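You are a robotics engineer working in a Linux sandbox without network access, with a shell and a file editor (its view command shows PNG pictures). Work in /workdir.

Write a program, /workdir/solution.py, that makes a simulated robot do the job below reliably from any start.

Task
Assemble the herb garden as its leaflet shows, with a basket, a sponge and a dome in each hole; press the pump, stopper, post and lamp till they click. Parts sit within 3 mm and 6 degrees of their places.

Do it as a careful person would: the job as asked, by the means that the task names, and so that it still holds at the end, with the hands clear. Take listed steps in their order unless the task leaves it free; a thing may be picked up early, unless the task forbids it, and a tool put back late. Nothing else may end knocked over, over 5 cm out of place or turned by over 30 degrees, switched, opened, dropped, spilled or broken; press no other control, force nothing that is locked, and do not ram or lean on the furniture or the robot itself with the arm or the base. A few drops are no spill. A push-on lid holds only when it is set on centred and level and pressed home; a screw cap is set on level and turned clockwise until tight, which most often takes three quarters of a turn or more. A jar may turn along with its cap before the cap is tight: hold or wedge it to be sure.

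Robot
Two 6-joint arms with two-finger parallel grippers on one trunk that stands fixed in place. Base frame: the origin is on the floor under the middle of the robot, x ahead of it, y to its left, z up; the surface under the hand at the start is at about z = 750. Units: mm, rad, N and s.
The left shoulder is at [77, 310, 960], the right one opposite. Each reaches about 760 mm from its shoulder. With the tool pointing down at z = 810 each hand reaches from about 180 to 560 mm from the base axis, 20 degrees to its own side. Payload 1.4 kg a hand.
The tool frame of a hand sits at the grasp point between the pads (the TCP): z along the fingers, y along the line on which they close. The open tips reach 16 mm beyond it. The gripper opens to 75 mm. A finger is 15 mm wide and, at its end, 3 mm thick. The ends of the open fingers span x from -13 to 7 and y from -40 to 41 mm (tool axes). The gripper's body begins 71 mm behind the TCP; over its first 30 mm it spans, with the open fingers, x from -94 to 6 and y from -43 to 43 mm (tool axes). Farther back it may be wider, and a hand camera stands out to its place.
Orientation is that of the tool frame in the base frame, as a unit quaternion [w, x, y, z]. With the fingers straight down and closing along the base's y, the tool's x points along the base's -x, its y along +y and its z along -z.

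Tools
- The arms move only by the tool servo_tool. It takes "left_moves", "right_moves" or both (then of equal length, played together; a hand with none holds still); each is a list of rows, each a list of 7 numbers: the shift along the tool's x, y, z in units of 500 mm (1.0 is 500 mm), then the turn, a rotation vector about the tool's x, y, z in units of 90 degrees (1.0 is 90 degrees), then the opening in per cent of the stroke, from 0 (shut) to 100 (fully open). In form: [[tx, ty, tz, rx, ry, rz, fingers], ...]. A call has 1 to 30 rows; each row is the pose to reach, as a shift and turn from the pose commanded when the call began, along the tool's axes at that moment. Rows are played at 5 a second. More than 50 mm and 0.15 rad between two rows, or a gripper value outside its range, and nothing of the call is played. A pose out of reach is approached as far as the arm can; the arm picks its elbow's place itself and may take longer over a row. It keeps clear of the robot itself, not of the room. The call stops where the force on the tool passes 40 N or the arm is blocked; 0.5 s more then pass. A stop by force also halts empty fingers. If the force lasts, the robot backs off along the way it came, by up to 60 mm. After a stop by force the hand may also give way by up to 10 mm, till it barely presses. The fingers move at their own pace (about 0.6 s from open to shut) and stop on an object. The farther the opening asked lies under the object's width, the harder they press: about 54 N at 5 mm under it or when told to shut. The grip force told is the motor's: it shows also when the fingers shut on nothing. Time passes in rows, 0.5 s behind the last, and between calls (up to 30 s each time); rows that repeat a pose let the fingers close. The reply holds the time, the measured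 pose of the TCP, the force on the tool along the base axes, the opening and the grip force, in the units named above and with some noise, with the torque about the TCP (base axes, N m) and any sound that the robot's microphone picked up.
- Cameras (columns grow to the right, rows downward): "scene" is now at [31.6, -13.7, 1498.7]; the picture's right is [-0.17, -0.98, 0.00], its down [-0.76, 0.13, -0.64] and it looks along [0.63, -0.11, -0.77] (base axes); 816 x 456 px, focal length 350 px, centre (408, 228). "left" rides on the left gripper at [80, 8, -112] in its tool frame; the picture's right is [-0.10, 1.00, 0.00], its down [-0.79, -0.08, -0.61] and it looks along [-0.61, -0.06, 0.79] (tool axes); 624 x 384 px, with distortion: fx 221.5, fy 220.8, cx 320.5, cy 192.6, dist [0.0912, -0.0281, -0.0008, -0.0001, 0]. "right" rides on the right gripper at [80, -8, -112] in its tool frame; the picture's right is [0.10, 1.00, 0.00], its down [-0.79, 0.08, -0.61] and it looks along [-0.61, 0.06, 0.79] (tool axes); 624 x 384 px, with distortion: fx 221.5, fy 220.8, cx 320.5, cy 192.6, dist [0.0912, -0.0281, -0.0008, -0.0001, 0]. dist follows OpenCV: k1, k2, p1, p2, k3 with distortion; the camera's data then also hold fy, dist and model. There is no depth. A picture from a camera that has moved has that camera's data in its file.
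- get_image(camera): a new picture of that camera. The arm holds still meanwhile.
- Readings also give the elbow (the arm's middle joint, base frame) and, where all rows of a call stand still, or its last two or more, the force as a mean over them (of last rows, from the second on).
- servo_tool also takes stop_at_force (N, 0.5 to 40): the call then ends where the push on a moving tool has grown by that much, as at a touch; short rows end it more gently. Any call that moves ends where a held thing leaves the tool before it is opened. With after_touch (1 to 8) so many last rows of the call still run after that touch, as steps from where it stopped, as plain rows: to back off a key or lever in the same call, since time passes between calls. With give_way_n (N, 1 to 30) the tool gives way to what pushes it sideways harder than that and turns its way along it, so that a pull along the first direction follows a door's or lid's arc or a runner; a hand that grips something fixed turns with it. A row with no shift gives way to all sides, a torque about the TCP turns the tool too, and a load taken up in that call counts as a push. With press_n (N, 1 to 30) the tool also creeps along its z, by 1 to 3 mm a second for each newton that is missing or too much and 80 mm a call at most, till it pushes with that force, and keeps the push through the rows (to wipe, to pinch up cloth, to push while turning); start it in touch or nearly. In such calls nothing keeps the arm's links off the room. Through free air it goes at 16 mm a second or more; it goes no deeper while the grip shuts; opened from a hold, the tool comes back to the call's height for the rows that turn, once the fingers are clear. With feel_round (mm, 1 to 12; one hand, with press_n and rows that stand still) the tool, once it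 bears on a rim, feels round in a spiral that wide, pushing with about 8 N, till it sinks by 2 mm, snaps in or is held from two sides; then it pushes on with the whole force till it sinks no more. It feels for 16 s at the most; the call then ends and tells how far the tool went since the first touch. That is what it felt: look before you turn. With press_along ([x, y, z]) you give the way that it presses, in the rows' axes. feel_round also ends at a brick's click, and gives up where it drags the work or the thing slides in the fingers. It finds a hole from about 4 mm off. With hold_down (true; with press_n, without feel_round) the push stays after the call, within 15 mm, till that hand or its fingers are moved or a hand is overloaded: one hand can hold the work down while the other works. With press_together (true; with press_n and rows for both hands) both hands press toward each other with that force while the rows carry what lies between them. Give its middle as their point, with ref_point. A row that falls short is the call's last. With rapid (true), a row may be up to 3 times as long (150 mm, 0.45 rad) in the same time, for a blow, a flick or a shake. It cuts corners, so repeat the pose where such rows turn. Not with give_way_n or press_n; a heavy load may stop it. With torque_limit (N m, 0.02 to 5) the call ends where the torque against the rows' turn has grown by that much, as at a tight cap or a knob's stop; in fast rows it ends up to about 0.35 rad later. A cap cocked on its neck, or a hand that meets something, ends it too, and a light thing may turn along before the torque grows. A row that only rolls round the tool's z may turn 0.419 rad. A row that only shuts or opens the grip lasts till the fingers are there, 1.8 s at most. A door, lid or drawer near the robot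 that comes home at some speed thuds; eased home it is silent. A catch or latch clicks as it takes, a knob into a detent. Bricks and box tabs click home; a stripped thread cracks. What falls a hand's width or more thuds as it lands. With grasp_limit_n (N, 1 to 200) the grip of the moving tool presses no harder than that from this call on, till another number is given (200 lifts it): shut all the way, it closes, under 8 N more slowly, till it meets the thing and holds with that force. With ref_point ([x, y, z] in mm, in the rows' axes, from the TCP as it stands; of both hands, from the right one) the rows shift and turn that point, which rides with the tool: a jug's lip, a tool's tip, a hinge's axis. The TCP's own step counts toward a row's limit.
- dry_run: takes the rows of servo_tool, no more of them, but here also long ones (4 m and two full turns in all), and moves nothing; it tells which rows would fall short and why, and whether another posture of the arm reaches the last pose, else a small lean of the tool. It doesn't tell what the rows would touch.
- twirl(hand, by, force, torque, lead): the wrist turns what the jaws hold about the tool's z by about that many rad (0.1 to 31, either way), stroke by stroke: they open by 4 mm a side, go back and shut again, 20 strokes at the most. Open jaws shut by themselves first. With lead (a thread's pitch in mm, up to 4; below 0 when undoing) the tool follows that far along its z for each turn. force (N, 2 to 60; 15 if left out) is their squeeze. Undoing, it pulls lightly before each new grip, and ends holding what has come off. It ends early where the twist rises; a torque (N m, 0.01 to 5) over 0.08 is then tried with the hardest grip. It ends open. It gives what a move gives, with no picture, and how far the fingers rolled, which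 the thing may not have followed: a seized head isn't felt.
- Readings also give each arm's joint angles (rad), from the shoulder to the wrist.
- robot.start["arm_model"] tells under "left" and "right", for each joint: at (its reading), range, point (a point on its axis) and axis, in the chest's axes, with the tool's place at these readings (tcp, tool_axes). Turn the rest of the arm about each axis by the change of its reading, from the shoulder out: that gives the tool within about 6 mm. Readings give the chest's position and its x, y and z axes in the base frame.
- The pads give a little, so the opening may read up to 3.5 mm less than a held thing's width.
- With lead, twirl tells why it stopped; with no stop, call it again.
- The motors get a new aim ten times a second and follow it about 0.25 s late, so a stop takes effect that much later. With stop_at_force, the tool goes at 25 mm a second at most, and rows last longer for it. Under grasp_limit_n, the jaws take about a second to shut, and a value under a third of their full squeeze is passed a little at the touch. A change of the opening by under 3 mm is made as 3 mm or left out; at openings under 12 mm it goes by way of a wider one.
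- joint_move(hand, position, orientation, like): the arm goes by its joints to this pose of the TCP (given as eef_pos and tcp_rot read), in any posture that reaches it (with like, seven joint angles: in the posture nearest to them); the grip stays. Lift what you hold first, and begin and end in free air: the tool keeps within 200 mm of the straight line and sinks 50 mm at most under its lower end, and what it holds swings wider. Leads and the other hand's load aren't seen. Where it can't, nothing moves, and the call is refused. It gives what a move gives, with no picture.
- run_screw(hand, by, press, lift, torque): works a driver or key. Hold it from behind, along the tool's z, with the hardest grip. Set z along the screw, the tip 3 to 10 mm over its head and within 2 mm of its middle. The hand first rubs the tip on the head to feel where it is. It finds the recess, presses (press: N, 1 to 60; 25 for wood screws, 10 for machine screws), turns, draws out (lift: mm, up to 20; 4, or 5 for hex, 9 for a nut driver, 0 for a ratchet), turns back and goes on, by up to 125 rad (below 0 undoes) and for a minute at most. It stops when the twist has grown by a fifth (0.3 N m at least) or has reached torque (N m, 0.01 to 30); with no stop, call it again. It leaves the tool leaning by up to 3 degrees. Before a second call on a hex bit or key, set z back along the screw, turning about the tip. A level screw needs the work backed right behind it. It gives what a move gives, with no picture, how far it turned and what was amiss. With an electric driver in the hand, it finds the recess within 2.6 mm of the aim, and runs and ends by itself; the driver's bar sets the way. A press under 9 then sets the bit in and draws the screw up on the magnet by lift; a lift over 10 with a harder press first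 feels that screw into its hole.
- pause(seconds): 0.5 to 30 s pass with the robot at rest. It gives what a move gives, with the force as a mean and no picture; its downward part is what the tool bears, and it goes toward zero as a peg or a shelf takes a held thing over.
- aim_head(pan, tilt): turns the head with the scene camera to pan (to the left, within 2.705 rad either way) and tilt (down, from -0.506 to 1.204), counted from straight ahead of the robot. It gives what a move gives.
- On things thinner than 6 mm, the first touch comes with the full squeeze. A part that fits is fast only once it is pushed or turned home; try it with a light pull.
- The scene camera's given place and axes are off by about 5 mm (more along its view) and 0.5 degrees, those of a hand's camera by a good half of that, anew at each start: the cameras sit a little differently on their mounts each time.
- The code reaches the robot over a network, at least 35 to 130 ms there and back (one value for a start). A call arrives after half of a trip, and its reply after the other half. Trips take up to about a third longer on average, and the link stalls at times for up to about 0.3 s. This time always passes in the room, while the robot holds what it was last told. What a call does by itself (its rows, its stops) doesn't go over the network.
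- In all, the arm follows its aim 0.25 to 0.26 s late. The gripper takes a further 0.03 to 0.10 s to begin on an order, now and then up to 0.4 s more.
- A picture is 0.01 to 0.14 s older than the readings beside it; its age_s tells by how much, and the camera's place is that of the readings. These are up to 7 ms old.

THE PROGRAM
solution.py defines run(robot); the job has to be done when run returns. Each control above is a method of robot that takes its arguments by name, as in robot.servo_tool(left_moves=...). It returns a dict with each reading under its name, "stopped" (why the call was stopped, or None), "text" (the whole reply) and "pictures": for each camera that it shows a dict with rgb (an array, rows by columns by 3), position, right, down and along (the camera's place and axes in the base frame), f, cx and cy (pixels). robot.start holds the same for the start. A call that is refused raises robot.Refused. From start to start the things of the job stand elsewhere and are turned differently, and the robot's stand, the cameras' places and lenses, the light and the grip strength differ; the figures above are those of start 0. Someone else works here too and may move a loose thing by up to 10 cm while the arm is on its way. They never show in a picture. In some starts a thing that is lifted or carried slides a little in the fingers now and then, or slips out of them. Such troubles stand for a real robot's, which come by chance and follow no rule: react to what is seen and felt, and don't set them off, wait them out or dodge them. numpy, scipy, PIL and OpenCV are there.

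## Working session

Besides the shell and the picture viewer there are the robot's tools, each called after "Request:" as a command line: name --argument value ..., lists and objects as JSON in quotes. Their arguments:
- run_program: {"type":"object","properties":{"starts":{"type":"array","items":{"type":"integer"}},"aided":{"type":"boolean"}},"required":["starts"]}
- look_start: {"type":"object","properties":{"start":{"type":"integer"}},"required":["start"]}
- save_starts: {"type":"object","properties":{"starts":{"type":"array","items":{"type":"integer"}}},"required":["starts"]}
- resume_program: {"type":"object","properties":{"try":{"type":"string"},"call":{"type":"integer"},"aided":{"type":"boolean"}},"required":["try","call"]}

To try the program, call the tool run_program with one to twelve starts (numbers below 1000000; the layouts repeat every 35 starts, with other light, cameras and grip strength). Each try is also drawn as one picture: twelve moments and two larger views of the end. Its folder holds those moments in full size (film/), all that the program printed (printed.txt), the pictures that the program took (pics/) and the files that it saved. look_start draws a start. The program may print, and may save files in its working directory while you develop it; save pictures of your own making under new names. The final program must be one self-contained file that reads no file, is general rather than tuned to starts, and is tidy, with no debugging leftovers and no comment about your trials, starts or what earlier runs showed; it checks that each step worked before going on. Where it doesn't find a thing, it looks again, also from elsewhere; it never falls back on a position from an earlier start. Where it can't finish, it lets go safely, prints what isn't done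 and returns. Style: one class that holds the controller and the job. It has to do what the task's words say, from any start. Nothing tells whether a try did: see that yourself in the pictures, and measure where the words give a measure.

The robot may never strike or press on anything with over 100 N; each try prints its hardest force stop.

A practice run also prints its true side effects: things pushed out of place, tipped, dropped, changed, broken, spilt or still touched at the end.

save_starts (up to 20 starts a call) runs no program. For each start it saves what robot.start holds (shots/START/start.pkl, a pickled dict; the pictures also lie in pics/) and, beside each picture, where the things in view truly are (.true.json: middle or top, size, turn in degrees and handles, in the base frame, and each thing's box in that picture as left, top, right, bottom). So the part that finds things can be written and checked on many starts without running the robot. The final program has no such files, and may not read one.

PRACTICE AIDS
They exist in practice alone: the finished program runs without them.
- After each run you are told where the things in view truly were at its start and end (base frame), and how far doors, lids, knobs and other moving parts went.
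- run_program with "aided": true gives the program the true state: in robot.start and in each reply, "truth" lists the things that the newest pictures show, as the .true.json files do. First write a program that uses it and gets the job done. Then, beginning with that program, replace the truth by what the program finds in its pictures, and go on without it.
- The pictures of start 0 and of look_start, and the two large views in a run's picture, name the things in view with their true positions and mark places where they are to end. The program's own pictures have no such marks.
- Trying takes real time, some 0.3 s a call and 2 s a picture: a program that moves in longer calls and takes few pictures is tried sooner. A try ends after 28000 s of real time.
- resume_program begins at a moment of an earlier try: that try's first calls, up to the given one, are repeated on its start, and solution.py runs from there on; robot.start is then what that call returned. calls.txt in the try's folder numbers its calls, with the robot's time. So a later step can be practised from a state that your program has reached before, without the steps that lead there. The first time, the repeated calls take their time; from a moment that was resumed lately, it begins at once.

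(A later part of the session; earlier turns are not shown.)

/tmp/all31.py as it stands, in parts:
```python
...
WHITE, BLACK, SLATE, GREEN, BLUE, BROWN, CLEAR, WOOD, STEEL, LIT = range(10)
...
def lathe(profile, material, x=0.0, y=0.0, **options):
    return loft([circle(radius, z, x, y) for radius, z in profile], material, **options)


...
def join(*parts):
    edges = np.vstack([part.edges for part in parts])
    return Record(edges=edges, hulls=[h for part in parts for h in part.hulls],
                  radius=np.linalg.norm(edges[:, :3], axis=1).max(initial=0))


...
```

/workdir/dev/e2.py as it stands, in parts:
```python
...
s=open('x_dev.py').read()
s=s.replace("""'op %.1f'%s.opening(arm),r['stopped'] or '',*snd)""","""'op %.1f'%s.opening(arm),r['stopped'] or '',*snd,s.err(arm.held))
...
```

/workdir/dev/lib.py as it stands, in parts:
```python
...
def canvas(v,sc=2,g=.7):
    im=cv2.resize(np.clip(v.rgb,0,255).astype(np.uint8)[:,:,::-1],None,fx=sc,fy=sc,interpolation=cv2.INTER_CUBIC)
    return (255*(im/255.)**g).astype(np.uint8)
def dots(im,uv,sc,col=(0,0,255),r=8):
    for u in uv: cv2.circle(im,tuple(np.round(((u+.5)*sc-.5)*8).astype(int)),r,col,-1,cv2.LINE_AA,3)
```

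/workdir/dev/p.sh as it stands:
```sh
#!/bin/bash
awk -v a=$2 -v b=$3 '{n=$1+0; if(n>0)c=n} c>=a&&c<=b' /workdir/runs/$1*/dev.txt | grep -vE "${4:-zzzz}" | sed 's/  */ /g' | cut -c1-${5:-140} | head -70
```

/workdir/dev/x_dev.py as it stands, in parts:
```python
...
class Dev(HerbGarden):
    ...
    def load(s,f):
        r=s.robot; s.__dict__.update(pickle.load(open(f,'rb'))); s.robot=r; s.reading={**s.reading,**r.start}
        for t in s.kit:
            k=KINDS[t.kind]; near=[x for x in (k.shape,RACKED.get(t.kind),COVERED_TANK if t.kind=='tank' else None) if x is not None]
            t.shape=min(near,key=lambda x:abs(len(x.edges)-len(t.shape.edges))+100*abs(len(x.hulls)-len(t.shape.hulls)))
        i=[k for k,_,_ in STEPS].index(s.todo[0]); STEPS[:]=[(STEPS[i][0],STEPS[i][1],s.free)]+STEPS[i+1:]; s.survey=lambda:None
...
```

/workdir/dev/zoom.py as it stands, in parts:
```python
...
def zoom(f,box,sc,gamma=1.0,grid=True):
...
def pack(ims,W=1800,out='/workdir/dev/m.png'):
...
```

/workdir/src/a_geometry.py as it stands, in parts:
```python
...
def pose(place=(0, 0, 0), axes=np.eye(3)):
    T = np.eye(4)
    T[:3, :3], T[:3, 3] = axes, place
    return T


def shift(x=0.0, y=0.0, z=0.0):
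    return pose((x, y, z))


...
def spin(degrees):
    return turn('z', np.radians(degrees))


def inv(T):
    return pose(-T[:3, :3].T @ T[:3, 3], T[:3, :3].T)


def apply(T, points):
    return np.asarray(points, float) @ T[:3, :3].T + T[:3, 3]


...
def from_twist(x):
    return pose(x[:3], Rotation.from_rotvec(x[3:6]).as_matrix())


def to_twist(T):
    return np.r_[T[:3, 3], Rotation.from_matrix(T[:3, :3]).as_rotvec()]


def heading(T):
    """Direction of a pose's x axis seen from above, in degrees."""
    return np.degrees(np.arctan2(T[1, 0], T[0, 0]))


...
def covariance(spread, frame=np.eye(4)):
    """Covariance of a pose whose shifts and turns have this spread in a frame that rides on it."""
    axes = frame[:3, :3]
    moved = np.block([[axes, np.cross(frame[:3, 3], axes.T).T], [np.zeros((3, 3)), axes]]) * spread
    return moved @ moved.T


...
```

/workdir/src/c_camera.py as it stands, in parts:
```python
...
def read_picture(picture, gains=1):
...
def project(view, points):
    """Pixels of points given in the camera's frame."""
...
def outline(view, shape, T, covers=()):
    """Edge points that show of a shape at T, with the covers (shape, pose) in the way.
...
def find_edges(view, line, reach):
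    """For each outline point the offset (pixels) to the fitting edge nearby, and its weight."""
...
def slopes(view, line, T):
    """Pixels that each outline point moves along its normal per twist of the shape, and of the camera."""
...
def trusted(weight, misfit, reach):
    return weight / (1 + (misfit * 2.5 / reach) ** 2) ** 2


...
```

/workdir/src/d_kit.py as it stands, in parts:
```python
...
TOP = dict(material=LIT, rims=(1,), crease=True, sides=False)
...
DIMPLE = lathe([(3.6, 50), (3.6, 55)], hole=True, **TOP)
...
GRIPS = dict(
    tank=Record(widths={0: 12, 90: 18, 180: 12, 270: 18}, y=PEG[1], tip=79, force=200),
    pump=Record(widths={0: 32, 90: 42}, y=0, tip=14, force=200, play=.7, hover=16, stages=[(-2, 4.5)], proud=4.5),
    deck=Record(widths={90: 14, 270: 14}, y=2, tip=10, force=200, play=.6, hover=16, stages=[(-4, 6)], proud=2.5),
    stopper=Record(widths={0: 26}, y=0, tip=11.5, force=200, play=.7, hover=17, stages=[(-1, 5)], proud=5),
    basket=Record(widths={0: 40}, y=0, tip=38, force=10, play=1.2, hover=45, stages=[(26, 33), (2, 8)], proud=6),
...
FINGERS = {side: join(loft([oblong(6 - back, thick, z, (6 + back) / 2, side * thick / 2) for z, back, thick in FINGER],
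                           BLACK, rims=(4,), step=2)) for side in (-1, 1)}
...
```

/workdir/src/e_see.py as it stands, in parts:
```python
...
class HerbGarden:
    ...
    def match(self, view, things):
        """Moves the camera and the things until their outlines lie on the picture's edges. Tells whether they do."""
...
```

View /workdir/dev/m.png

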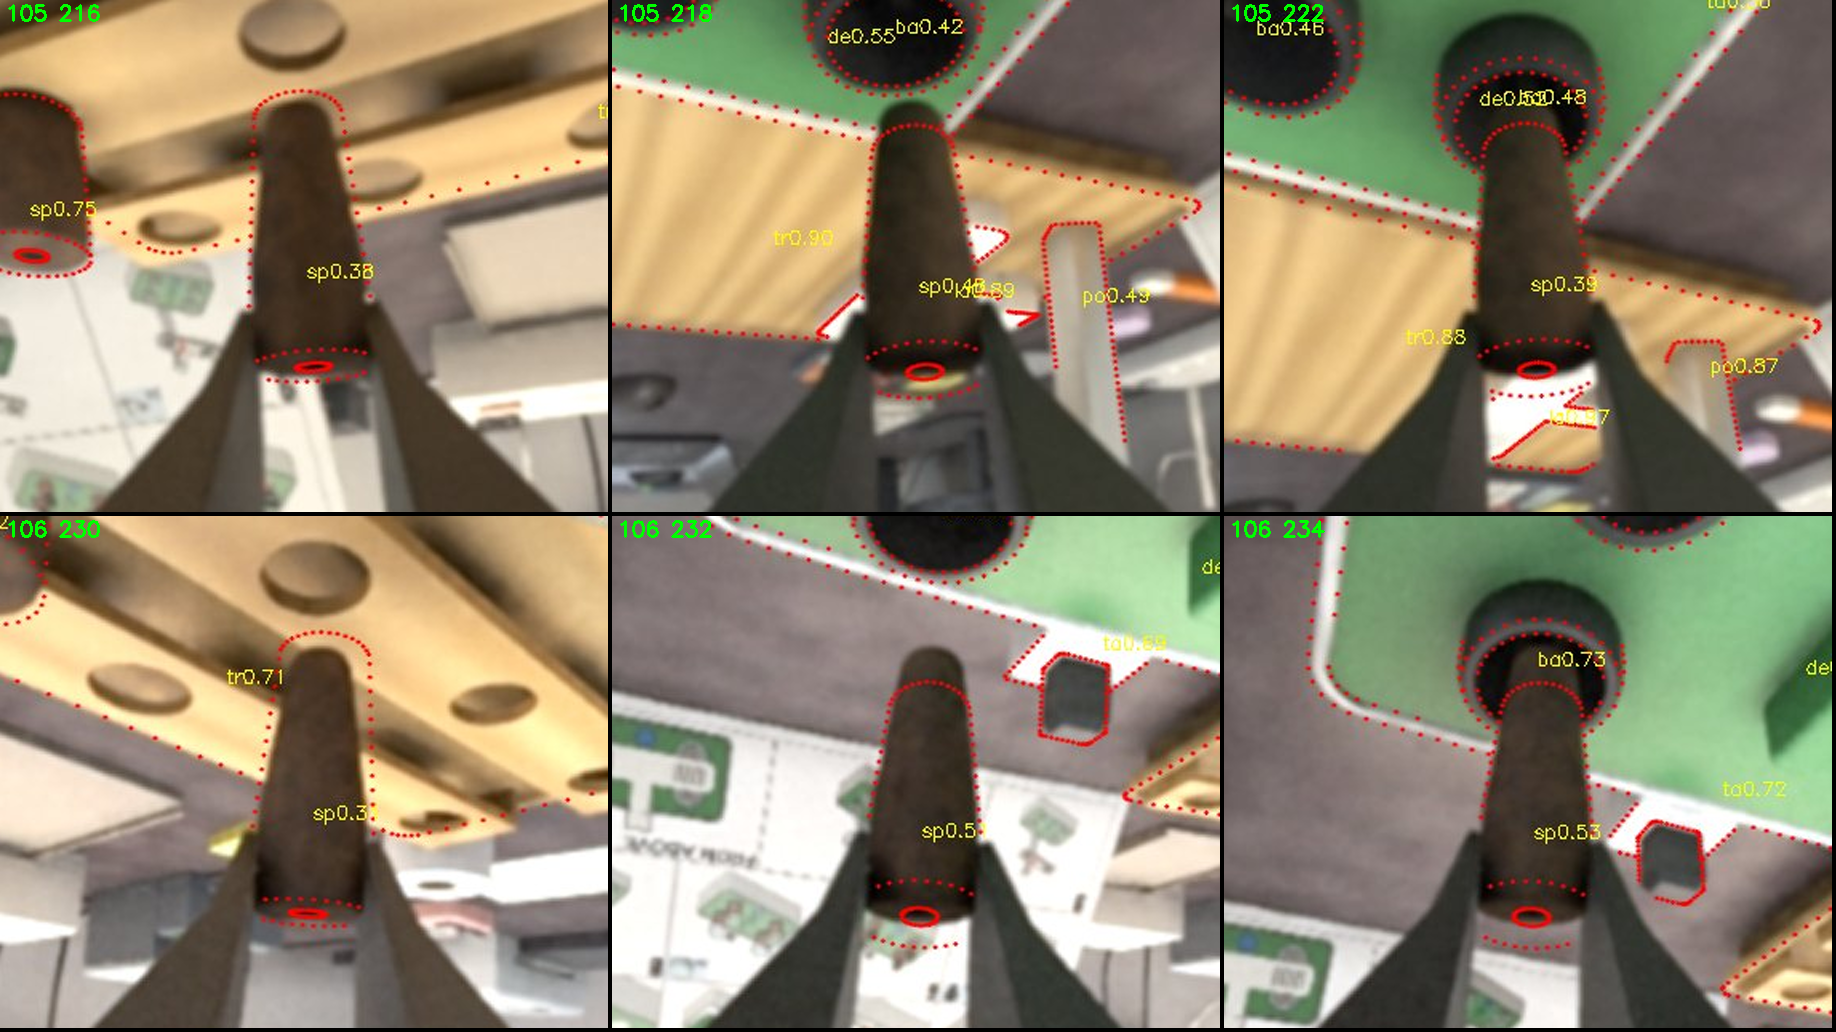

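```bash
cd /workdir/dev; cat lib.py | head -40; cat > prof.py <<'E'
import pickle,glob,sys,numpy as np,cv2
exec(''.join(open(f).read() for f in sorted(glob.glob('/workdir/src/[a-d]_*.py'))))
np.set_printoptions(suppress=True,linewidth=170,precision=2)
def views(pat,kind,held=True,first_only=True,limit=400):
    out=[]
    for d in sorted(glob.glob('/workdir/runs/'+pat+'*')):
        log=pickle.load(open(d+'/log.pkl','rb'))[1]; looks=pickle.load(open(d+'/looks.pkl','rb')); was=set()
        for L in looks:
            now=set()
            for t in L.things:
                if t.kind==kind and t.held==held and L.eye!='scene':
                    now.add(t.i)
                    if t.i not in was or not first_only:
                        n,k,c=log[L.n-1]
                        if n!='get_image': continue
                        p=dict(c['pictures'][L.eye]); p['rgb']=cv2.imdecode(p['rgb'],1)
                        out.append(Record(pic=p,gains=L.gains,T=t.T,mount=L.mount,opening=L.opening,name=d[-3:]+':%d'%L.n,truth=c.get('truth')))
            if L.eye!='scene': was=now
    return out[:limit]
if __name__=='__main__':
    import zoom
    vs=views('018',sys.argv[1]); ims=[]
    for v in vs[::int(sys.argv[2])][:8]:
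        view=read_picture(v.pic,v.gains); c=project(view,apply(v.T,[[0,0,25]]))[0].astype(int)
        im=v.pic['rgb'][max(0,c[1]-60):c[1]+70,c[0]-45:c[0]+45,::-1]; im=(255*(im/255.)**.6).astype(np.uint8)
        ims.append(cv2.resize(im,None,fx=5,fy=5,interpolation=cv2.INTER_CUBIC))
    zoom.pack(ims,1900)
E
python3 prof.py sponge 5
```

```text
import glob,pickle,os,sys
os.environ['OPENBLAS_NUM_THREADS']='1'
sys.path.insert(0,'/workdir/dev')
_src=''.join(open(f).read() for f in sorted(glob.glob('/workdir/src/[a-y]_*.py'))); _f='/tmp/all%d.py'%(os.getpid()%50); open(_f,'w').write(_src); exec(compile(_src,_f,'exec'))
np.set_printoptions(suppress=True,linewidth=170,precision=2)
def canvas(v,sc=2,g=.7):
    im=cv2.resize(np.clip(v.rgb,0,255).astype(np.uint8)[:,:,::-1],None,fx=sc,fy=sc,interpolation=cv2.INTER_CUBIC)
    return (255*(im/255.)**g).astype(np.uint8)
def dots(im,uv,sc,col=(0,0,255),r=8):
    for u in uv: cv2.circle(im,tuple(np.round(((u+.5)*sc-.5)*8).astype(int)),r,col,-1,cv2.LINE_AA,3)
```

View /workdir/dev/m.png

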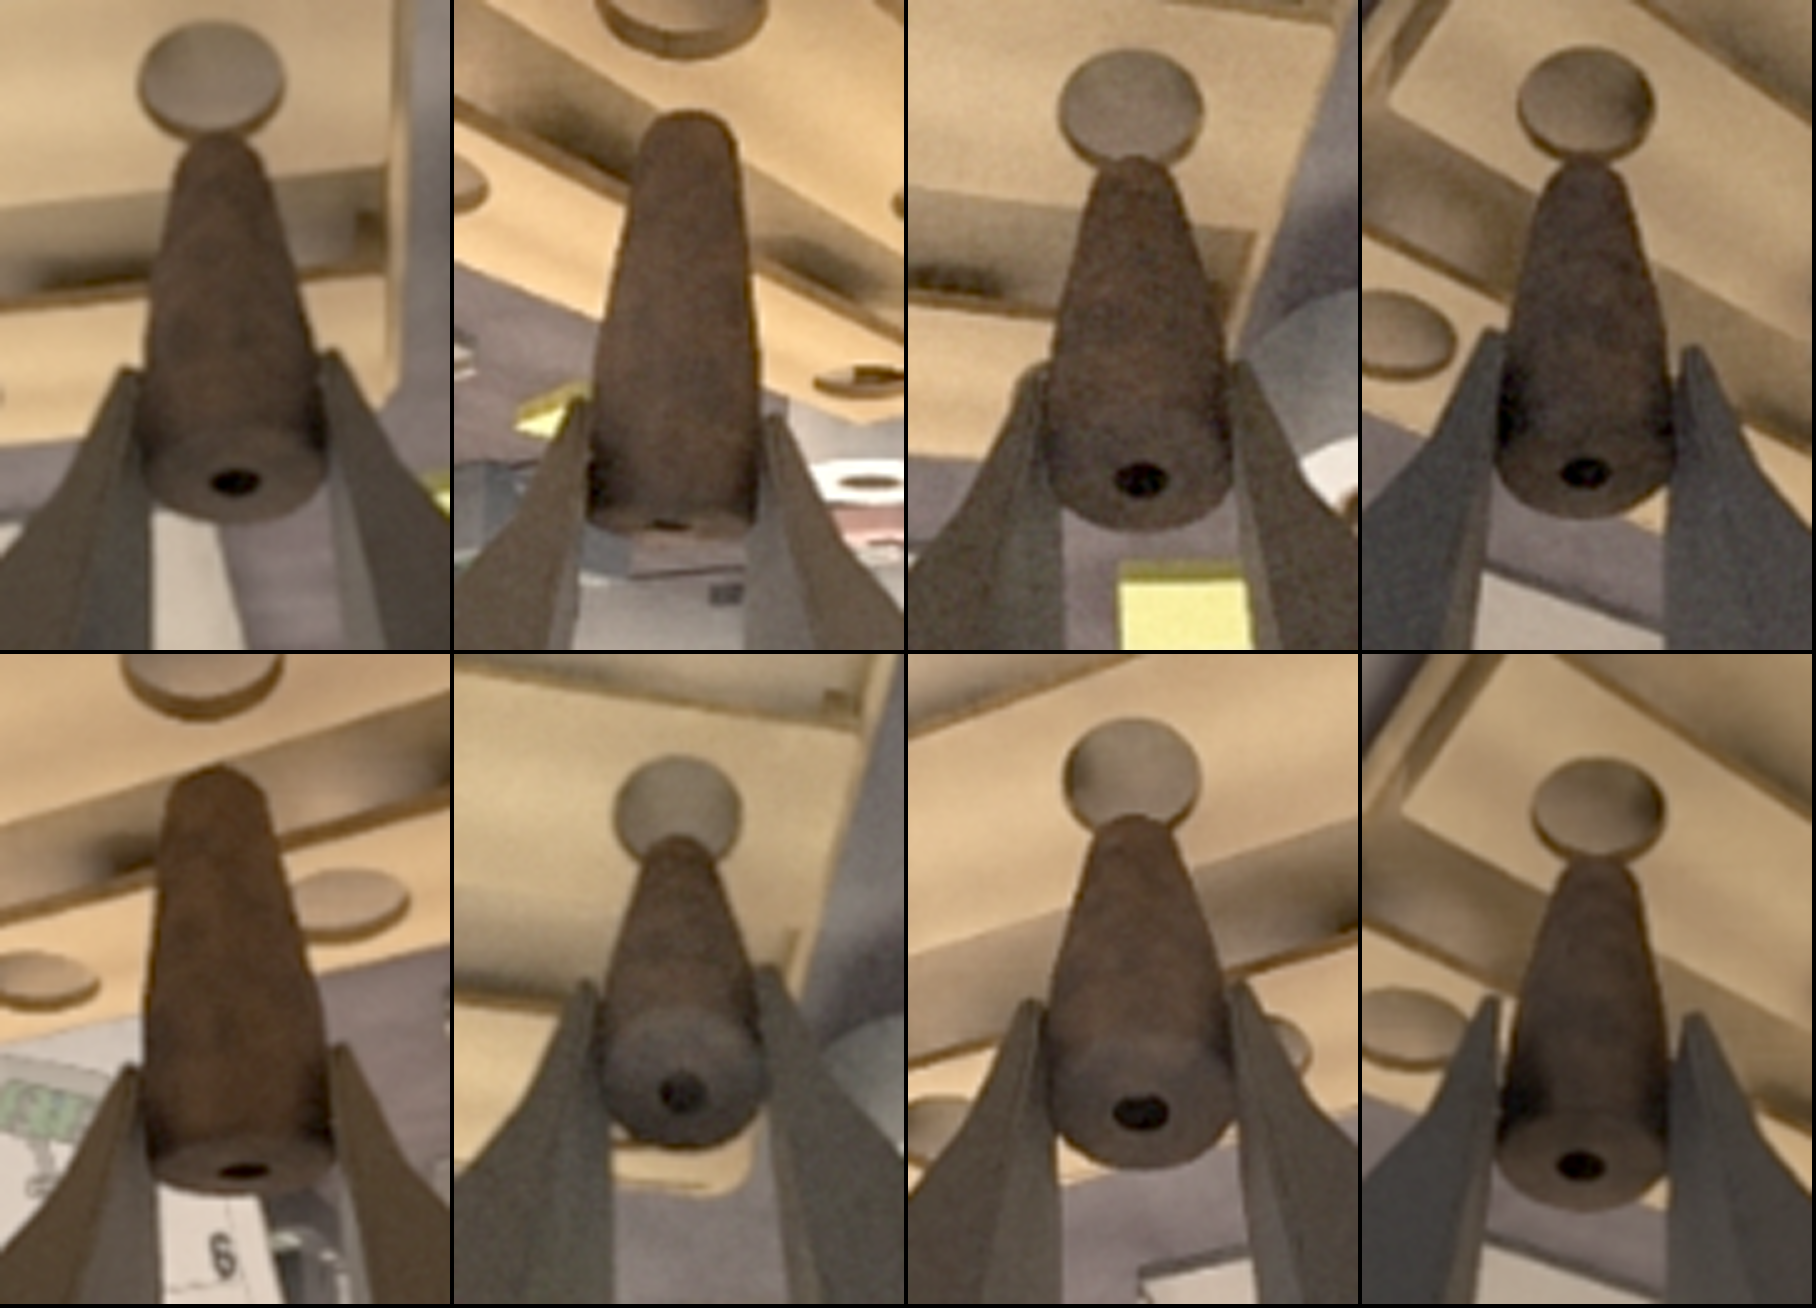

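```bash
cd /workdir/dev; cat > prof2.py <<'E'
from prof import *
kind=sys.argv[1]
P=dict(sponge=([(7,0),(9,10),(10.7,20),(12,30),(13,42),(13.5,55)],lambda p:join(lathe(p,BROWN,crease=True),DIMPLE)),
  dome=([(23.5,0),(23.3,10),(23,20),(22.9,25.7),(21.5,29.3),(17.5,32.4),(11.5,34.8),(4,36)],lambda p:join(lathe(p,CLEAR))),
  stopper=([(9.4,0),(9.4,8),(12.8,7.7),(12.8,19.3)],lambda p:join(lathe(p[2:],BLUE,crease=True),lathe(p[:2],BLUE,rims=(0,)))),
  basket=([(11,0),(15.5,36),(19.5,36),(20,44),(19,48.3),(15.4,48.3)],lambda p:join(lathe(p[2:4],BLACK),lathe(p[3:5],**TOP),lathe([(p[5][0],36),p[5]],hole=True,**TOP),lathe(p[:2],BLACK,rims=(0,),sides=False))))
prof,make=P[kind]; prof=np.array(prof,float); p0=prof.copy()
vs=views('01[68]',kind,first_only=True)
if kind in('dome','stopper'): vs+=views('018',kind,first_only=False)[1::3]
for v in vs:
    v.view=read_picture(v.pic,v.gains); v.T0=v.T.copy()
    v.cov=[(FINGERS[s],inv(v.mount)@shift(y=s*v.opening/2)) for s in FINGERS]
zfree=dict(sponge=[0,5],dome=[0,3,4,5,6,7],stopper=[0,2,3],basket=[0,2,3,4])[kind]
sp=covariance(np.array([1.5,1.5,1.2,.015,.015,1e-4]),shift(z=GRIPS[kind].tip+6)); 
for it,reach in enumerate((6,5,4,3,3,2,2,2)):
    shape=make(list(prof)); n=len(prof); H=np.diag(np.r_[np.full(n,1/1.5**2),[1/1**2 if i in zfree else 1e4 for i in range(n)]]); g=-H@(prof-p0).T.ravel(); keep=[]; ms=[]
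    for v in vs:
        l=outline(v.view,shape,v.T,v.cov)
        if len(l.points)<15: continue
        off,w=find_edges(v.view,l,reach); own=slopes(v.view,l,v.T)[0]; ms.append(np.mean(w*np.exp(-(off/1.5)**2)))
        r=np.hypot(*l.points[:,:2].T); rz=np.c_[r,l.points[:,2]]; W=np.zeros((len(r),n))
        for j,x in enumerate(rz):
            best=min([(np.linalg.norm(prof[i]+t*(prof[i+1]-prof[i])-x),i,t) for i in range(n-1) for t in [np.clip((x-prof[i])@(prof[i+1]-prof[i])/max(1e-6,np.sum((prof[i+1]-prof[i])**2)),0,1)]])
            if best[0]<.5: W[j,best[1]]=1-best[2]; W[j,best[1]+1]=best[2]
        A=np.c_[W*((own[:,:2]*l.points[:,:2]).sum(1)/r)[:,None],W*own[:,2:3]]
        t=trusted(w*.4,off,reach); Pp=np.linalg.inv(sp); dr=to_twist(inv(v.T0)@v.T)
        Hp=Pp+(own.T*t)@own; gp=(own.T*t)@off-Pp@dr; C=(A.T*t)@own; Hi=np.linalg.inv(Hp)
        H=H+(A.T*t)@A-C@Hi@C.T; g=g+(A.T*t)@off-C@Hi@gp; keep.append((v,Hi,gp,C))
    d=np.linalg.solve(H,g); prof+=d.reshape(2,n).T
    for v,Hi,gp,C in keep: v.T=v.T@from_twist(Hi@(gp-C.T@d))
    if it in(0,7): print(kind,len(keep),'match %.2f'%np.mean(ms),[tuple(np.round(x,1).tolist()) for x in prof])
D=np.array([to_twist(inv(v.T0)@v.T) for v in vs]); D[:,3:]*=57.3; print('mean',D.mean(0),'sd',D.std(0))
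import zoom,lib
ims=[]
for v in vs[::max(1,len(vs)//6)][:6]:
    im=lib.canvas(v.view,4); l=outline(v.view,make(list(prof)),v.T,v.cov); lib.dots(im,l.pixels,4); c=(l.pixels.mean(0)*4).astype(int); ims.append(im[max(0,c[1]-250):c[1]+250,c[0]-(230 if kind=='dome' else 155):c[0]+(230 if kind=='dome' else 155)])
cv2.imwrite('pf_%s.png'%kind,np.hstack([cv2.resize(i,(310,int(310*500/i.shape[1]))) for i in ims]))
E
for k in sponge dome stopper basket; do OPENBLAS_NUM_THREADS=1 python3 prof2.py $k > pf_$k.txt 2>&1 & done; wait; cat pf_*.txt; python3 -c "
import cv2,numpy as np
cv2.imwrite('m.png',np.vstack([cv2.imread('pf_%s.png'%k) for k in ('sponge','dome','basket')]))"
```

```text
basket 64 match 0.52 [(10.3, -0.9), (15.5, 36.0), (19.4, 35.7), (20.3, 43.8), (19.0, 48.4), (15.7, 48.3)]
basket 64 match 0.56 [(10.0, -1.3), (15.5, 36.0), (19.4, 36.0), (20.2, 44.6), (18.3, 47.9), (15.7, 48.3)]
mean [ 0.05  0.03  0.05 -0.02 -0.02 -0.  ] sd [0.23 0.18 0.13 0.18 0.18 0.  ]
dome 83 match 0.71 [(23.8, 0.1), (23.4, 10.0), (23.3, 20.0), (23.1, 25.2), (22.0, 29.2), (17.2, 32.8), (12.5, 34.5), (4.0, 35.8)]
dome 83 match 0.82 [(24.0, 0.1), (23.4, 10.0), (23.6, 20.0), (23.1, 24.9), (21.9, 29.3), (17.3, 32.8), (11.6, 34.6), (3.9, 35.8)]
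mean [-0.05  0.03 -0.01 -0.01  0.02 -0.  ] sd [0.47 0.24 0.34 0.08 0.07 0.  ]
sponge 60 match 0.52 [(6.6, -0.5), (8.6, 10.0), (10.0, 20.0), (11.5, 30.0), (12.2, 42.0), (12.4, 54.6)]
sponge 60 match 0.68 [(6.6, 0.4), (8.4, 10.0), (9.8, 20.0), (11.4, 30.0), (12.1, 42.0), (11.7, 54.8)]
mean [ 0.03 -0.24 -0.03 -0.16 -0.01  0.  ] sd [0.55 0.52 0.19 0.3  0.26 0.  ]
stopper 30 match 0.65 [(9.3, 1.2), (8.2, 8.0), (11.9, 6.6), (12.3, 19.4)]
stopper 30 match 0.80 [(9.3, 1.7), (9.4, 8.0), (12.1, 6.9), (12.3, 19.3)]
mean [-0.    0.08  0.04 -0.   -0.01 -0.  ] sd [0.23 0.23 0.15 0.05 0.08 0.  ]
```

View /workdir/dev/m.png

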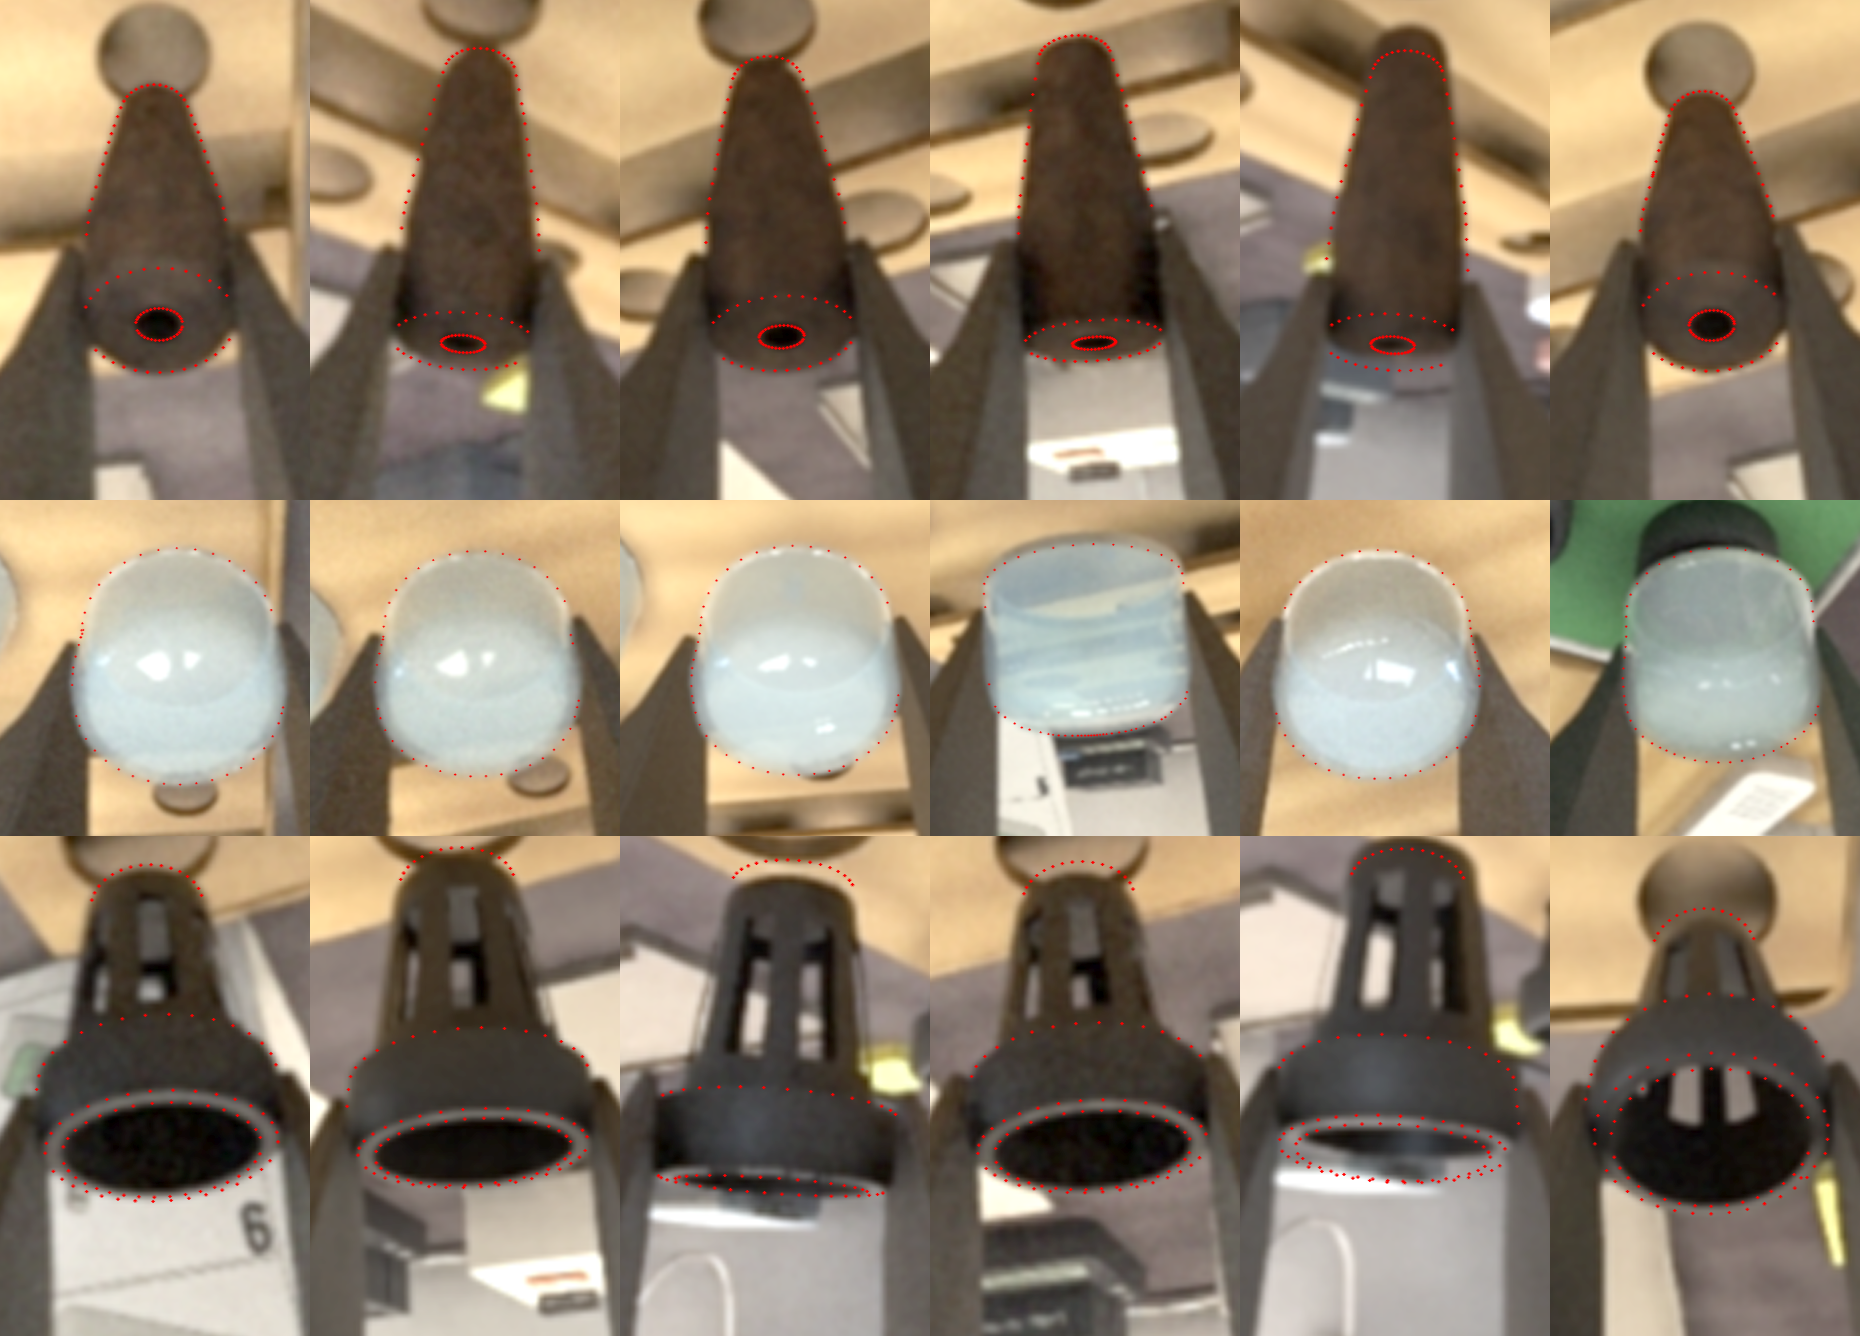

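```bash
cd /workdir/dev; cat > refits.py <<'E'
import pickle,glob,numpy as np,re,sys
for d in sorted(glob.glob('/workdir/runs/'+sys.argv[1]+'*')):
    st,log=pickle.load(open(d+'/log.pkl','rb')); L=open(d+'/dev.txt').read().split('\n'); out=[]; side=None
    for j,l in enumerate(L):
        if 'PLAN' in l and 'NO' not in l: side=l.split()[3]
        if 'REFIT' in l and 'held' in L[j+1]:
            n=int(l.split()[0]); kind=l.split()[2]; v=np.array(re.findall(r'-?\d+\.\d+',l.split('[')[1]),float)
            c=[c for _,_,c in log[:n] if 'left_eef_pos' in c][-1]
            xs=[x for x in c['truth'] if kind==x['name'].split()[-1]]
            t=min(xs,key=lambda x:np.linalg.norm(np.subtract(c[side+'_eef_pos'],x['centre'])))['tilt'] if xs else '?'
            out.append('%d%s x%.0f z%.0f p%.0f T%s'%(n,kind[:2],v[0],v[2],v[4],t))
    print(d[-3:],' | '.join(out))
E
python3 refits.py 018; python3 refits.py 016
```

```text
105 40pu x1 z-1 p3 T1 | 112ba x2 z-1 p-2 T1 | 129ba x2 z-2 p-3 T2 | 165ba x0 z-1 p-1 T0 | 199sp x1 z-1 p-4 T1 | 218sp x0 z1 p-12 T1
106 114ba x1 z1 p-4 T2 | 232sp x2 z1 p-19 T2
107 76st x2 z-1 p-2 T1 | 178sp x2 z1 p2 T1 | 253do x-1 z2 p1 T1 | 271do x-3 z3 p2 T0 | 310do x-0 z2 p-2 T0
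108 209sp x0 z-0 p-4 T0 | 251sp x1 z4 p-13 T1 | 261sp x0 z3 p14 T59
109 62de x1 z-0 p0 T0 | 89st x1 z-1 p-1 T0 | 221sp x1 z2 p-13 T1 | 257do x-1 z2 p2 T3 | 280do x-1 z0 p-6 T1 | 297do x-0 z3 p-0 T0 | 317do x-0 z3 p2 T1 | 336do x-0 z3 p11 T17
110 33pu x2 z0 p-1 T0 | 35pu x-0 z4 p-8 T1 | 41pu x-1 z-5 p-1 T8 | 71de x0 z-2 p0 T0 | 91st x2 z-1 p-3 T0 | 119ba x1 z1 p-1 T1 | 213sp x1 z-0 p-3 T0 | 264do x-1 z2 p1 T0 | 281do x-1 z2 p0 T1 | 306do x-0 z1 p3 T0 | 320do x0 z-2 p1 T3 | 398la x-1 z-1 p0 T?
111 62de x0 z-1 p0 T0 | 107ba x-0 z2 p-12 T4 | 126ba x2 z-2 p6 T2 | 187sp x0 z2 p-9 T1 | 223sp x2 z-3 p-12 T2 | 225sp x2 z0 p-8 T9
112 67de x-0 z-1 p0 T0 | 89st x2 z-3 p-2 T0 | 141ba x-0 z1 p-6 T1 | 222sp x1 z0 p-3 T0 | 275do x-2 z2 p4 T0 | 311do x-1 z2 p-1 T0 | 366do x-2 z3 p2 T0
113 32pu x2 z-3 p-2 T1 | 60de x1 z-0 p0 T0 | 103ba x1 z-1 p-2 T1 | 193sp x1 z0 p-8 T1 | 209sp x1 z7 p-7 T0 | 262do x-2 z2 p2 T0 | 284do x-3 z0 p-4 T1 | 300do x1 z2 p0 T0
114 96st x2 z0 p-1 T2 | 140ba x1 z-1 p-2 T1 | 215sp x-0 z-1 p-12 T3 | 243sp x1 z5 p15 T2 | 251sp x0 z3 p-13 T1
115 66de x-0 z-1 p-0 T0 | 268do x-1 z-12 p0 T2 | 270do x-1 z-2 p0 T2 | 284do x-2 z2 p1 T0 | 301do x-1 z2 p3 T0 | 316do x-2 z3 p3 T0 | 318do x-2 z-5 p-8 T4
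116 68de x1 z-1 p0 T0 | 70de x0 z-1 p0 T1 | 166ba x0 z-0 p-4 T3 | 265sp x1 z-1 p-8 T2 | 304do x-2 z2 p-1 T1 | 306do x-2 z1 p-3 T1 | 313do x-0 z2 p13 T18 | 323do x0 z1 p15 T18 | 334do x1 z2 p12 T17 | 360do x-2 z-0 p-5 T1 | 380do x-1 z2 p-0 T0 | 423po x-1 z4 p0 T?
101 76de x1 z-1 p0 T0 | 124ba x0 z-1 p-2 T0 | 143ba x-0 z-1 p-1 T1 | 278do x-1 z1 p2 T6 | 283do x-1 z1 p2 T1 | 294do x-2 z2 p2 T0 | 312do x-1 z2 p1 T0 | 328do x-2 z2 p-2 T0 | 332do x-1 z0 p-1 T2 | 394la x-1 z-1 p0 T?
102 63de x-0 z-1 p0 T0 | 111ba x1 z-2 p-2 T0 | 189sp x2 z-1 p-3 T0 | 258do x-1 z2 p3 T0 | 278do x-2 z-0 p2 T0 | 298do x-1 z3 p1 T0 | 328do x-3 z-7 p-1 T1 | 349po x-0 z2 p-0 T?
103 148ba x1 z-1 p-1 T0 | 171ba x1 z-1 p-1 T0 | 245sp x3 z-2 p-11 T1 | 261do x-2 z2 p1 T1 | 280do x-2 z4 p2 T0 | 331po x-1 z5 p1 T?
104 160ba x0 z-1 p-3 T0 | 203sp x1 z-1 p-4 T1 | 238sp x-1 z-1 p-14 T3 | 289do x-1 z1 p4 T0 | 326do x-2 z2 p-1 T0
```

```bash
cd /workdir/dev; cat > slides.py <<'E'
import pickle,glob,numpy as np,re,sys
from scipy.spatial.transform import Rotation as R
for d in sorted(glob.glob('/workdir/runs/'+sys.argv[1]+'*')):
    st,log=pickle.load(open(d+'/log.pkl','rb')); L=open(d+'/dev.txt').read().split('\n'); out=[]; eps=[]
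    for l in L:
        if 'PLAN' in l and 'NO' not in l: kind,side=l.split()[2:4]
        if ' slide ' in l: kind=None
        if re.match(r' *\d+ down',l) and kind: eps.append([kind,side,int(l.split()[0])+1,None])
        if re.match(r' *\d+ hover',l) and eps and eps[-1][3] is None: eps[-1][3]=int(l.split()[0])
    for kind,side,a,b in eps:
        if b is None: continue
        rel=[]
        for i in range(a-1,b):
            n,k,c=log[i]
            if n=='get_image': continue
            xs=[x for x in c['truth'] if kind==x['name'].split()[-1]]
            if not xs: continue
            h=np.array(c[side+'_eef_pos']); w,x,y,z=c[side+'_tcp_rot']; M=R.from_quat([x,y,z,w]).as_matrix()
            t=min(xs,key=lambda x:np.linalg.norm(h-x['centre']))
            rel.append((i+1,t['centre'][2]-(h+M@[0,0,10])[2],c[side+'_opening'],t['tilt']))
        z=[r[1] for r in rel]
        for p,q in zip(rel,rel[1:]):
            if q[1]-p[1]<-4.5: out.append('%d%s %.0f op%.0f>%.0f T%d'%(q[0],kind[:2],q[1]-p[1],p[2],q[2],q[3]))
    print(d[-3:],' | '.join(out))
E
python3 slides.py 01[568]; ./p.sh 018_start115 262 276 zzz 130
```

```text
262 look l [ 0.9 0.2 -0.6 | 0.0 -0.0 0.1] ta67 de69 st95 ba45 ba29 sp79 sp70
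262 seated sponge 0.55 -> 0.55 [ 0. -0. 0.] [0. 0. 0.]
 true seat-part ERR [-0.3 1.8 -1.1]
262 PLAN dome left at [418.8 319.3 774. ] to [363. -20.2 823.4] yaw -2 -> -45 tilt 12 12 0.1s
264 look l [ 2.0 1.9 2.8 | -0.1 -0.2 0.2] 
264 confirm dome 0.88
265 down l [ -0.6 -0.6 -0.1 | -0.1 -0.2 -0.1] F [0.2 1.5 1.7] op 67.1 
268 REFIT dome 0.38 -> 0.89 [ -0.9 -0.0 -12.5 | 0.1 0.2 0.0]
268 look l [ -0.4 1.1 -0.0 | 0.0 0.0 -0.0] held [ -0.0 -0.0 -0.0 | 0.0 -0.0 0.0] 0.89 w[-0.4 1. -0. ] tr39 do88
270 REFIT dome 0.41 -> 0.80 [ -1.2 0.1 -2.5 | 0.1 0.4 0.1]
270 look l [ -2.4 -0.4 -1.4 | 0.1 0.2 0.1] held [ 0.1 0.0 -0.1 | 0.0 -0.0 -0.0] 0.82 w[-2.9 -0. -1.7] ta73 de61 st90 do82 ba38 ba5
273 look l [ -0.3 -0.2 -0.1 | -0.0 -0.0 -0.0] held [ 0.1 -0.0 -0.2 | 0.0 -0.0 -0.0] 0.80 w[-0.5 -0.2 0.2] ta75 de56 st89 do79 ba50
273 hover l [ -0.7 0.3 -0.9 | 0.0 0.2 -0.2] F [-2.8 2.9 -1.9] op 46.8 ERR [0.6 2. 3. ]
274 in 1 l [ -0.4 0.4 2.9 | 0.1 -0.1 -0.0] F [ 1.8 -1.7 3.7] op 46.8 ERR [-0.1 2. 2.8]Traceback (most recent call last):
  File "/workdir/dev/slides.py", line 16, in <module>
    xs=[x for x in c['truth'] if kind==x['name'].split()[-1]]
                   ~^^^^^^^^^
KeyError: 'truth'
```

```bash
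cd /workdir/dev; sed -i "s/for x in c\['truth'\] if kind/for x in c.get('truth',[]) if kind/" slides.py; python3 slides.py 01[568]; ./p.sh 018_start109 325 352 ' look|seat-part' 120; ./p.sh 018_start116 300 345 ' look|seat-part' 120
```

```text
101 
102 
103 
104 
101 178ba -6 op38>38 T1 | 235sp -5 op23>23 T0 | 252sp -5 op23>23 T2 | 313do -5 op47>47 T0 | 329do -5 op47>47 T2
102 132ba -5 op39>39 T1
103 
104 237sp -5 op23>23 T3
105 
106 233sp -7 op22>22 T18
107 
108 
109 169ba -5 op38>38 T1 | 186sp -5 op24>24 T1 | 241sp -5 op24>24 T0 | 258do -5 op48>48 T4
110 
111 127ba -6 op38>38 T8 | 186sp -5 op23>23 T1 | 222sp -5 op24>22 T2
112 160ba -5 op39>39 T1 | 312do -5 op47>47 T1 | 367do -5 op47>47 T2
113 
114 141ba -7 op38>38 T2 | 214sp -6 op23>23 T3
115 89st -5 op23>23 T1 | 180ba -6 op38>38 T1 | 234sp -5 op22>22 T1 | 267do -16 op51>47 T2 | 269do -5 op47>47 T2 | 317do -9 op47>47 T4
116 
328 hover r [ -0.5 -0.1 -1.0 | -0.1 0.2 0.1] F [-0.8 0.1 -1. ] op 46.8 ERR [-0.1 -0.8 3.7]
329 in 1 r [ 2.4 -0.6 8.1 | -0.1 -0.5 0.1] F [0.3 0.2 7.5] op 47.0 ERR [-3.4 -1.3 1.8]
336 REFIT dome 0.53 -> 0.79 [ -0.4 -0.2 2.7 | 0.1 10.6 -0.1]
336 hover r [ -4.2 -0.9 3.1 | 0.1 11.1 -0.1] F [0.8 0.5 0. ] op 46.8 ERR [-1.4 -0.7 5.5]
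340 hover r [ -1.4 -0.1 -0.6 | 0.0 0.2 0.1] F [ 1.3 -0.3 -0.6] op 46.8 ERR [-3. -1.8 5.1]
342 hover r [ -0.2 0.7 -0.5 | 0.1 0.2 0.1] F [2.5 1. 0. ] op 46.8 ERR [-2.8 -1. 5.2]
343 in 1 r [ 1.8 0.1 5.0 | -0.0 -0.3 -0.1] F [-0.1 -0.2 7.4] op 47.0 ERR [-3.9 -0.5 -0.3]
347 REFIT dome 0.56 -> 0.71 [ -0.1 4.4 8.6 | -3.3 0.0 -5.1]
347 seated dome 0.56 -> 0.71 [-0.1 4.4 8.6] [-3.3 0. -5.1]
350 REFIT dome 0.31 -> 0.83 [ -3.3 6.1 8.5 | -9.6 -2.8 -1.6]
350 seated dome 0.31 -> 0.83 [-3.3 6.1 8.5] [-9.6 -2.8 -1.6]
350 ASTRAY
350 PLAN dome right at [ 300.6 -282.5 832.1] to [ 298.5 -284.8 823.2] yaw 13 -> 0 tilt 10 0 0.0s
301 down r [ 0.2 -0.2 -0.0 | -0.1 -0.2 -0.0] F [0.8 0. 1.7] op 66.7 
304 REFIT dome 0.63 -> 0.80 [ -1.7 0.1 2.5 | 0.1 -1.1 0.0]
306 REFIT dome 0.67 -> 0.82 [ -2.4 -0.1 0.7 | 0.1 -3.0 -0.2]
309 hover r [ 0.9 -0.2 1.1 | 0.0 -0.2 -0.1] F [ 0.1 0.1 -0.3] op 46.7 ERR [-2. -1.8 4.9]
310 in 1 r [ 4.0 0.7 8.2 | 0.3 -1.2 0.1] F [-0.1 -0.8 6.7] op 47.0 ERR [-3.2 -2. 1.9]
313 REFIT dome 0.70 -> 0.84 [ -0.1 -0.0 1.8 | -0.0 12.6 -0.3]
313 hover r [ -2.3 -1.4 1.9 | -3.0 12.4 -0.4] F [ 0.1 0.1 -1.1] op 46.7 ERR [-1.2 -2.1 6.2]
315 hover r [ -1.8 1.0 -1.5 | 0.2 0.4 -0.0] F [4.2 1.4 0.8] op 46.7 ERR [-2.4 -2.7 5.2]
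318 hover r [ 0.4 -0.4 -0.7 | -0.1 0.0 0.1] F [ 0.6 -0.7 0.6] op 46.7 ERR [-2.3 -2. 5.1]
319 in 1 r [ 5.3 1.1 8.2 | 0.3 -1.2 0.0] F [1.3 0.2 8.7] op 47.0 ERR [-3.8 -2.6 1.9]
323 REFIT dome 0.54 -> 0.68 [ 0.2 0.0 1.4 | 0.1 14.9 -0.0]
323 hover r [ -3.4 -0.5 2.0 | -3.6 14.4 -0.2] F [-2.1 -0.8 -1. ] op 46.7 ERR [-1.9 -2.1 4.1]
326 hover r [ -0.7 0.8 -1.9 | 0.2 0.3 0.1] F [ 2.6 0.1 -0.2] op 46.7 ERR [-2.5 -1.9 3.8]
327 in 1 r [ 8.0 0.3 9.3 | 0.2 -2.2 -0.3] F [-2. 0.4 3.2] op 47.0 ERR [-3.6 -3.4 1. ]
334 REFIT dome 0.34 -> 0.64 [ 0.7 0.0 2.3 | 0.1 11.9 0.1]
334 hover r [ -3.0 -1.3 2.0 | -2.8 11.9 0.0] F [ 0.6 0.9 -0.5] op 46.7 ERR [-2.8 -2.2 4.3]
337 hover r [ -0.3 1.1 0.4 | 0.1 0.3 0.1] F [-0.7 0.3 0.6] op 46.7 ERR [-2.9 -2.8 4.1]
338 in 1 r [ 8.7 0.2 9.9 | 0.4 -2.4 -0.1] F [-1.2 1. 5.9] op 47.0 ERR [-2.7 -2.8 0.6]
342 hover r [ -0.9 -0.6 -0.1 | -0.0 -0.0 -0.1] F [-2.1 -0.2 -0.1] op 46.7 ERR [-4.4 -2.2 2.7]
343 in 1 r [ 4.4 0.8 4.9 | 0.1 -1.1 0.1] F [-1. -1.2 4.9] op 47.0 ERR [-3.5 -1.8 0.6]
```

```bash
cd /workdir/dev; cat >> prof.py <<'E'
CENTRE=dict(tank=(0,15,48.5),pump=(0,0,21),deck=(0,0,13.5),stopper=(0,0,10),basket=(0,0,24),sponge=(0,0,27.5),dome=(0,0,18),post=(0,0,91))
def true_views(pat,kind,limit=120):
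    out=[]
    for d in sorted(glob.glob('/workdir/runs/'+pat+'*')):
        log=pickle.load(open(d+'/log.pkl','rb'))[1]; looks=pickle.load(open(d+'/looks.pkl','rb'))
        for L in looks:
            n,k,c=log[L.n-1]
            if n!='get_image' or not c.get('truth'): continue
            tank=[t for t in L.things if t.kind=='tank' and (t.match or 0)>.5]
            for t in L.things:
                if t.kind==kind and t.held and tank:
                    W=L.T; Tt=W@tank[0].T; tt=[x for x in c['truth'] if 'tank' in x['name']]
                    est=apply(W@t.T,CENTRE[kind]); xs=[x for x in c['truth'] if x['name'].split()[-1]==kind]
                    if not tt or not xs: continue
                    off=apply(Tt,CENTRE['tank'])-tt[0]['centre']-(0,0,.5); x=min(xs,key=lambda x:np.linalg.norm(est-x['centre']))
                    if x['tilt']>1 or np.linalg.norm(est-off-x['centre'])>9: continue
                    T=inv(W)@pose(np.array(x['centre'])+off-(0,0,CENTRE[kind][2]))@spin(heading(W@t.T))
                    p=dict(c['pictures'][L.eye]); p['rgb']=cv2.imdecode(p['rgb'],1)
                    out.append(Record(pic=p,gains=L.gains,T=T,est=t.T,mount=L.mount,opening=L.opening,name=d[-3:]+':%d'%L.n))
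    return out[::max(1,len(out)//limit)]
E
python3 - <<'E'
s=open('prof.py').read(); i=s.index("if __name__"); j=s.index("CENTRE="); open('prof.py','w').write(s[:i]+s[j:])
s=open('prof2.py').read()
s=s.replace("vs=views('01[68]',kind,first_only=True)","vs=true_views('01[68]',kind)").replace("if kind in('dome','stopper'): vs+=views('018',kind,first_only=False)[1::3]\n","")
s=s.replace("[1.5,1.5,1.2,.015,.015,1e-4]),shift(z=GRIPS[kind].tip+6)","[.8,.8,.6,.012,.012,1e-4]),shift(z=CENTRE[kind][2])")
s=s.replace("lathe(p[:2],BLACK,rims=(0,),sides=False)","lathe(p[:2],BLACK,rims=(0,))").replace("basket=([(11,0),(15.5,36)","basket=([(10,0),(15,36)")
open('prof2.py','w').write(s)
E
for k in sponge dome stopper basket; do OPENBLAS_NUM_THREADS=1 python3 prof2.py $k > pf_$k.txt 2>&1 & done; wait; cat pf_*.txt; python3 -c "
import cv2,numpy as np
cv2.imwrite('m.png',np.vstack([cv2.imread('pf_%s.png'%k) for k in ('stopper','dome','basket')]))"
```

```text
basket 97 match 0.29 [(10.3, 0.0), (15.6, 36.0), (19.7, 35.5), (19.6, 43.3), (19.6, 49.0), (16.3, 48.3)]
basket 97 match 0.39 [(10.5, 0.6), (16.4, 36.0), (19.6, 35.9), (20.3, 44.0), (20.3, 49.8), (15.4, 48.3)]
mean [-0.05 -0.03  0.01  0.05 -0.03 -0.  ] sd [0.33 0.58 0.18 0.09 0.07 0.  ]
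dome 87 match 0.39 [(23.9, 0.3), (23.6, 10.0), (23.1, 20.0), (23.2, 26.7), (21.8, 30.5), (18.2, 33.2), (12.1, 35.6), (4.0, 36.0)]
dome 87 match 0.79 [(24.1, 0.5), (23.7, 10.0), (23.7, 20.0), (23.7, 25.4), (22.1, 31.0), (17.8, 34.8), (12.2, 36.1), (4.0, 36.0)]
mean [-0.02 -0.05  0.02  0.    0.    0.  ] sd [0.53 0.57 0.24 0.06 0.06 0.  ]
stopper 44 match 0.47 [(8.9, 0.5), (9.3, 8.0), (12.1, 7.0), (12.4, 19.8)]
stopper 44 match 0.76 [(9.0, 1.5), (9.7, 8.0), (12.2, 7.4), (12.4, 19.9)]
mean [-0.05  0.02  0.01 -0.03 -0.01 -0.  ] sd [0.55 0.49 0.26 0.07 0.06 0.  ]bash:  6184 Killed                     OPENBLAS_NUM_THREADS=1 python3 prof2.py $k > pf_$k.txt 2>&1
```

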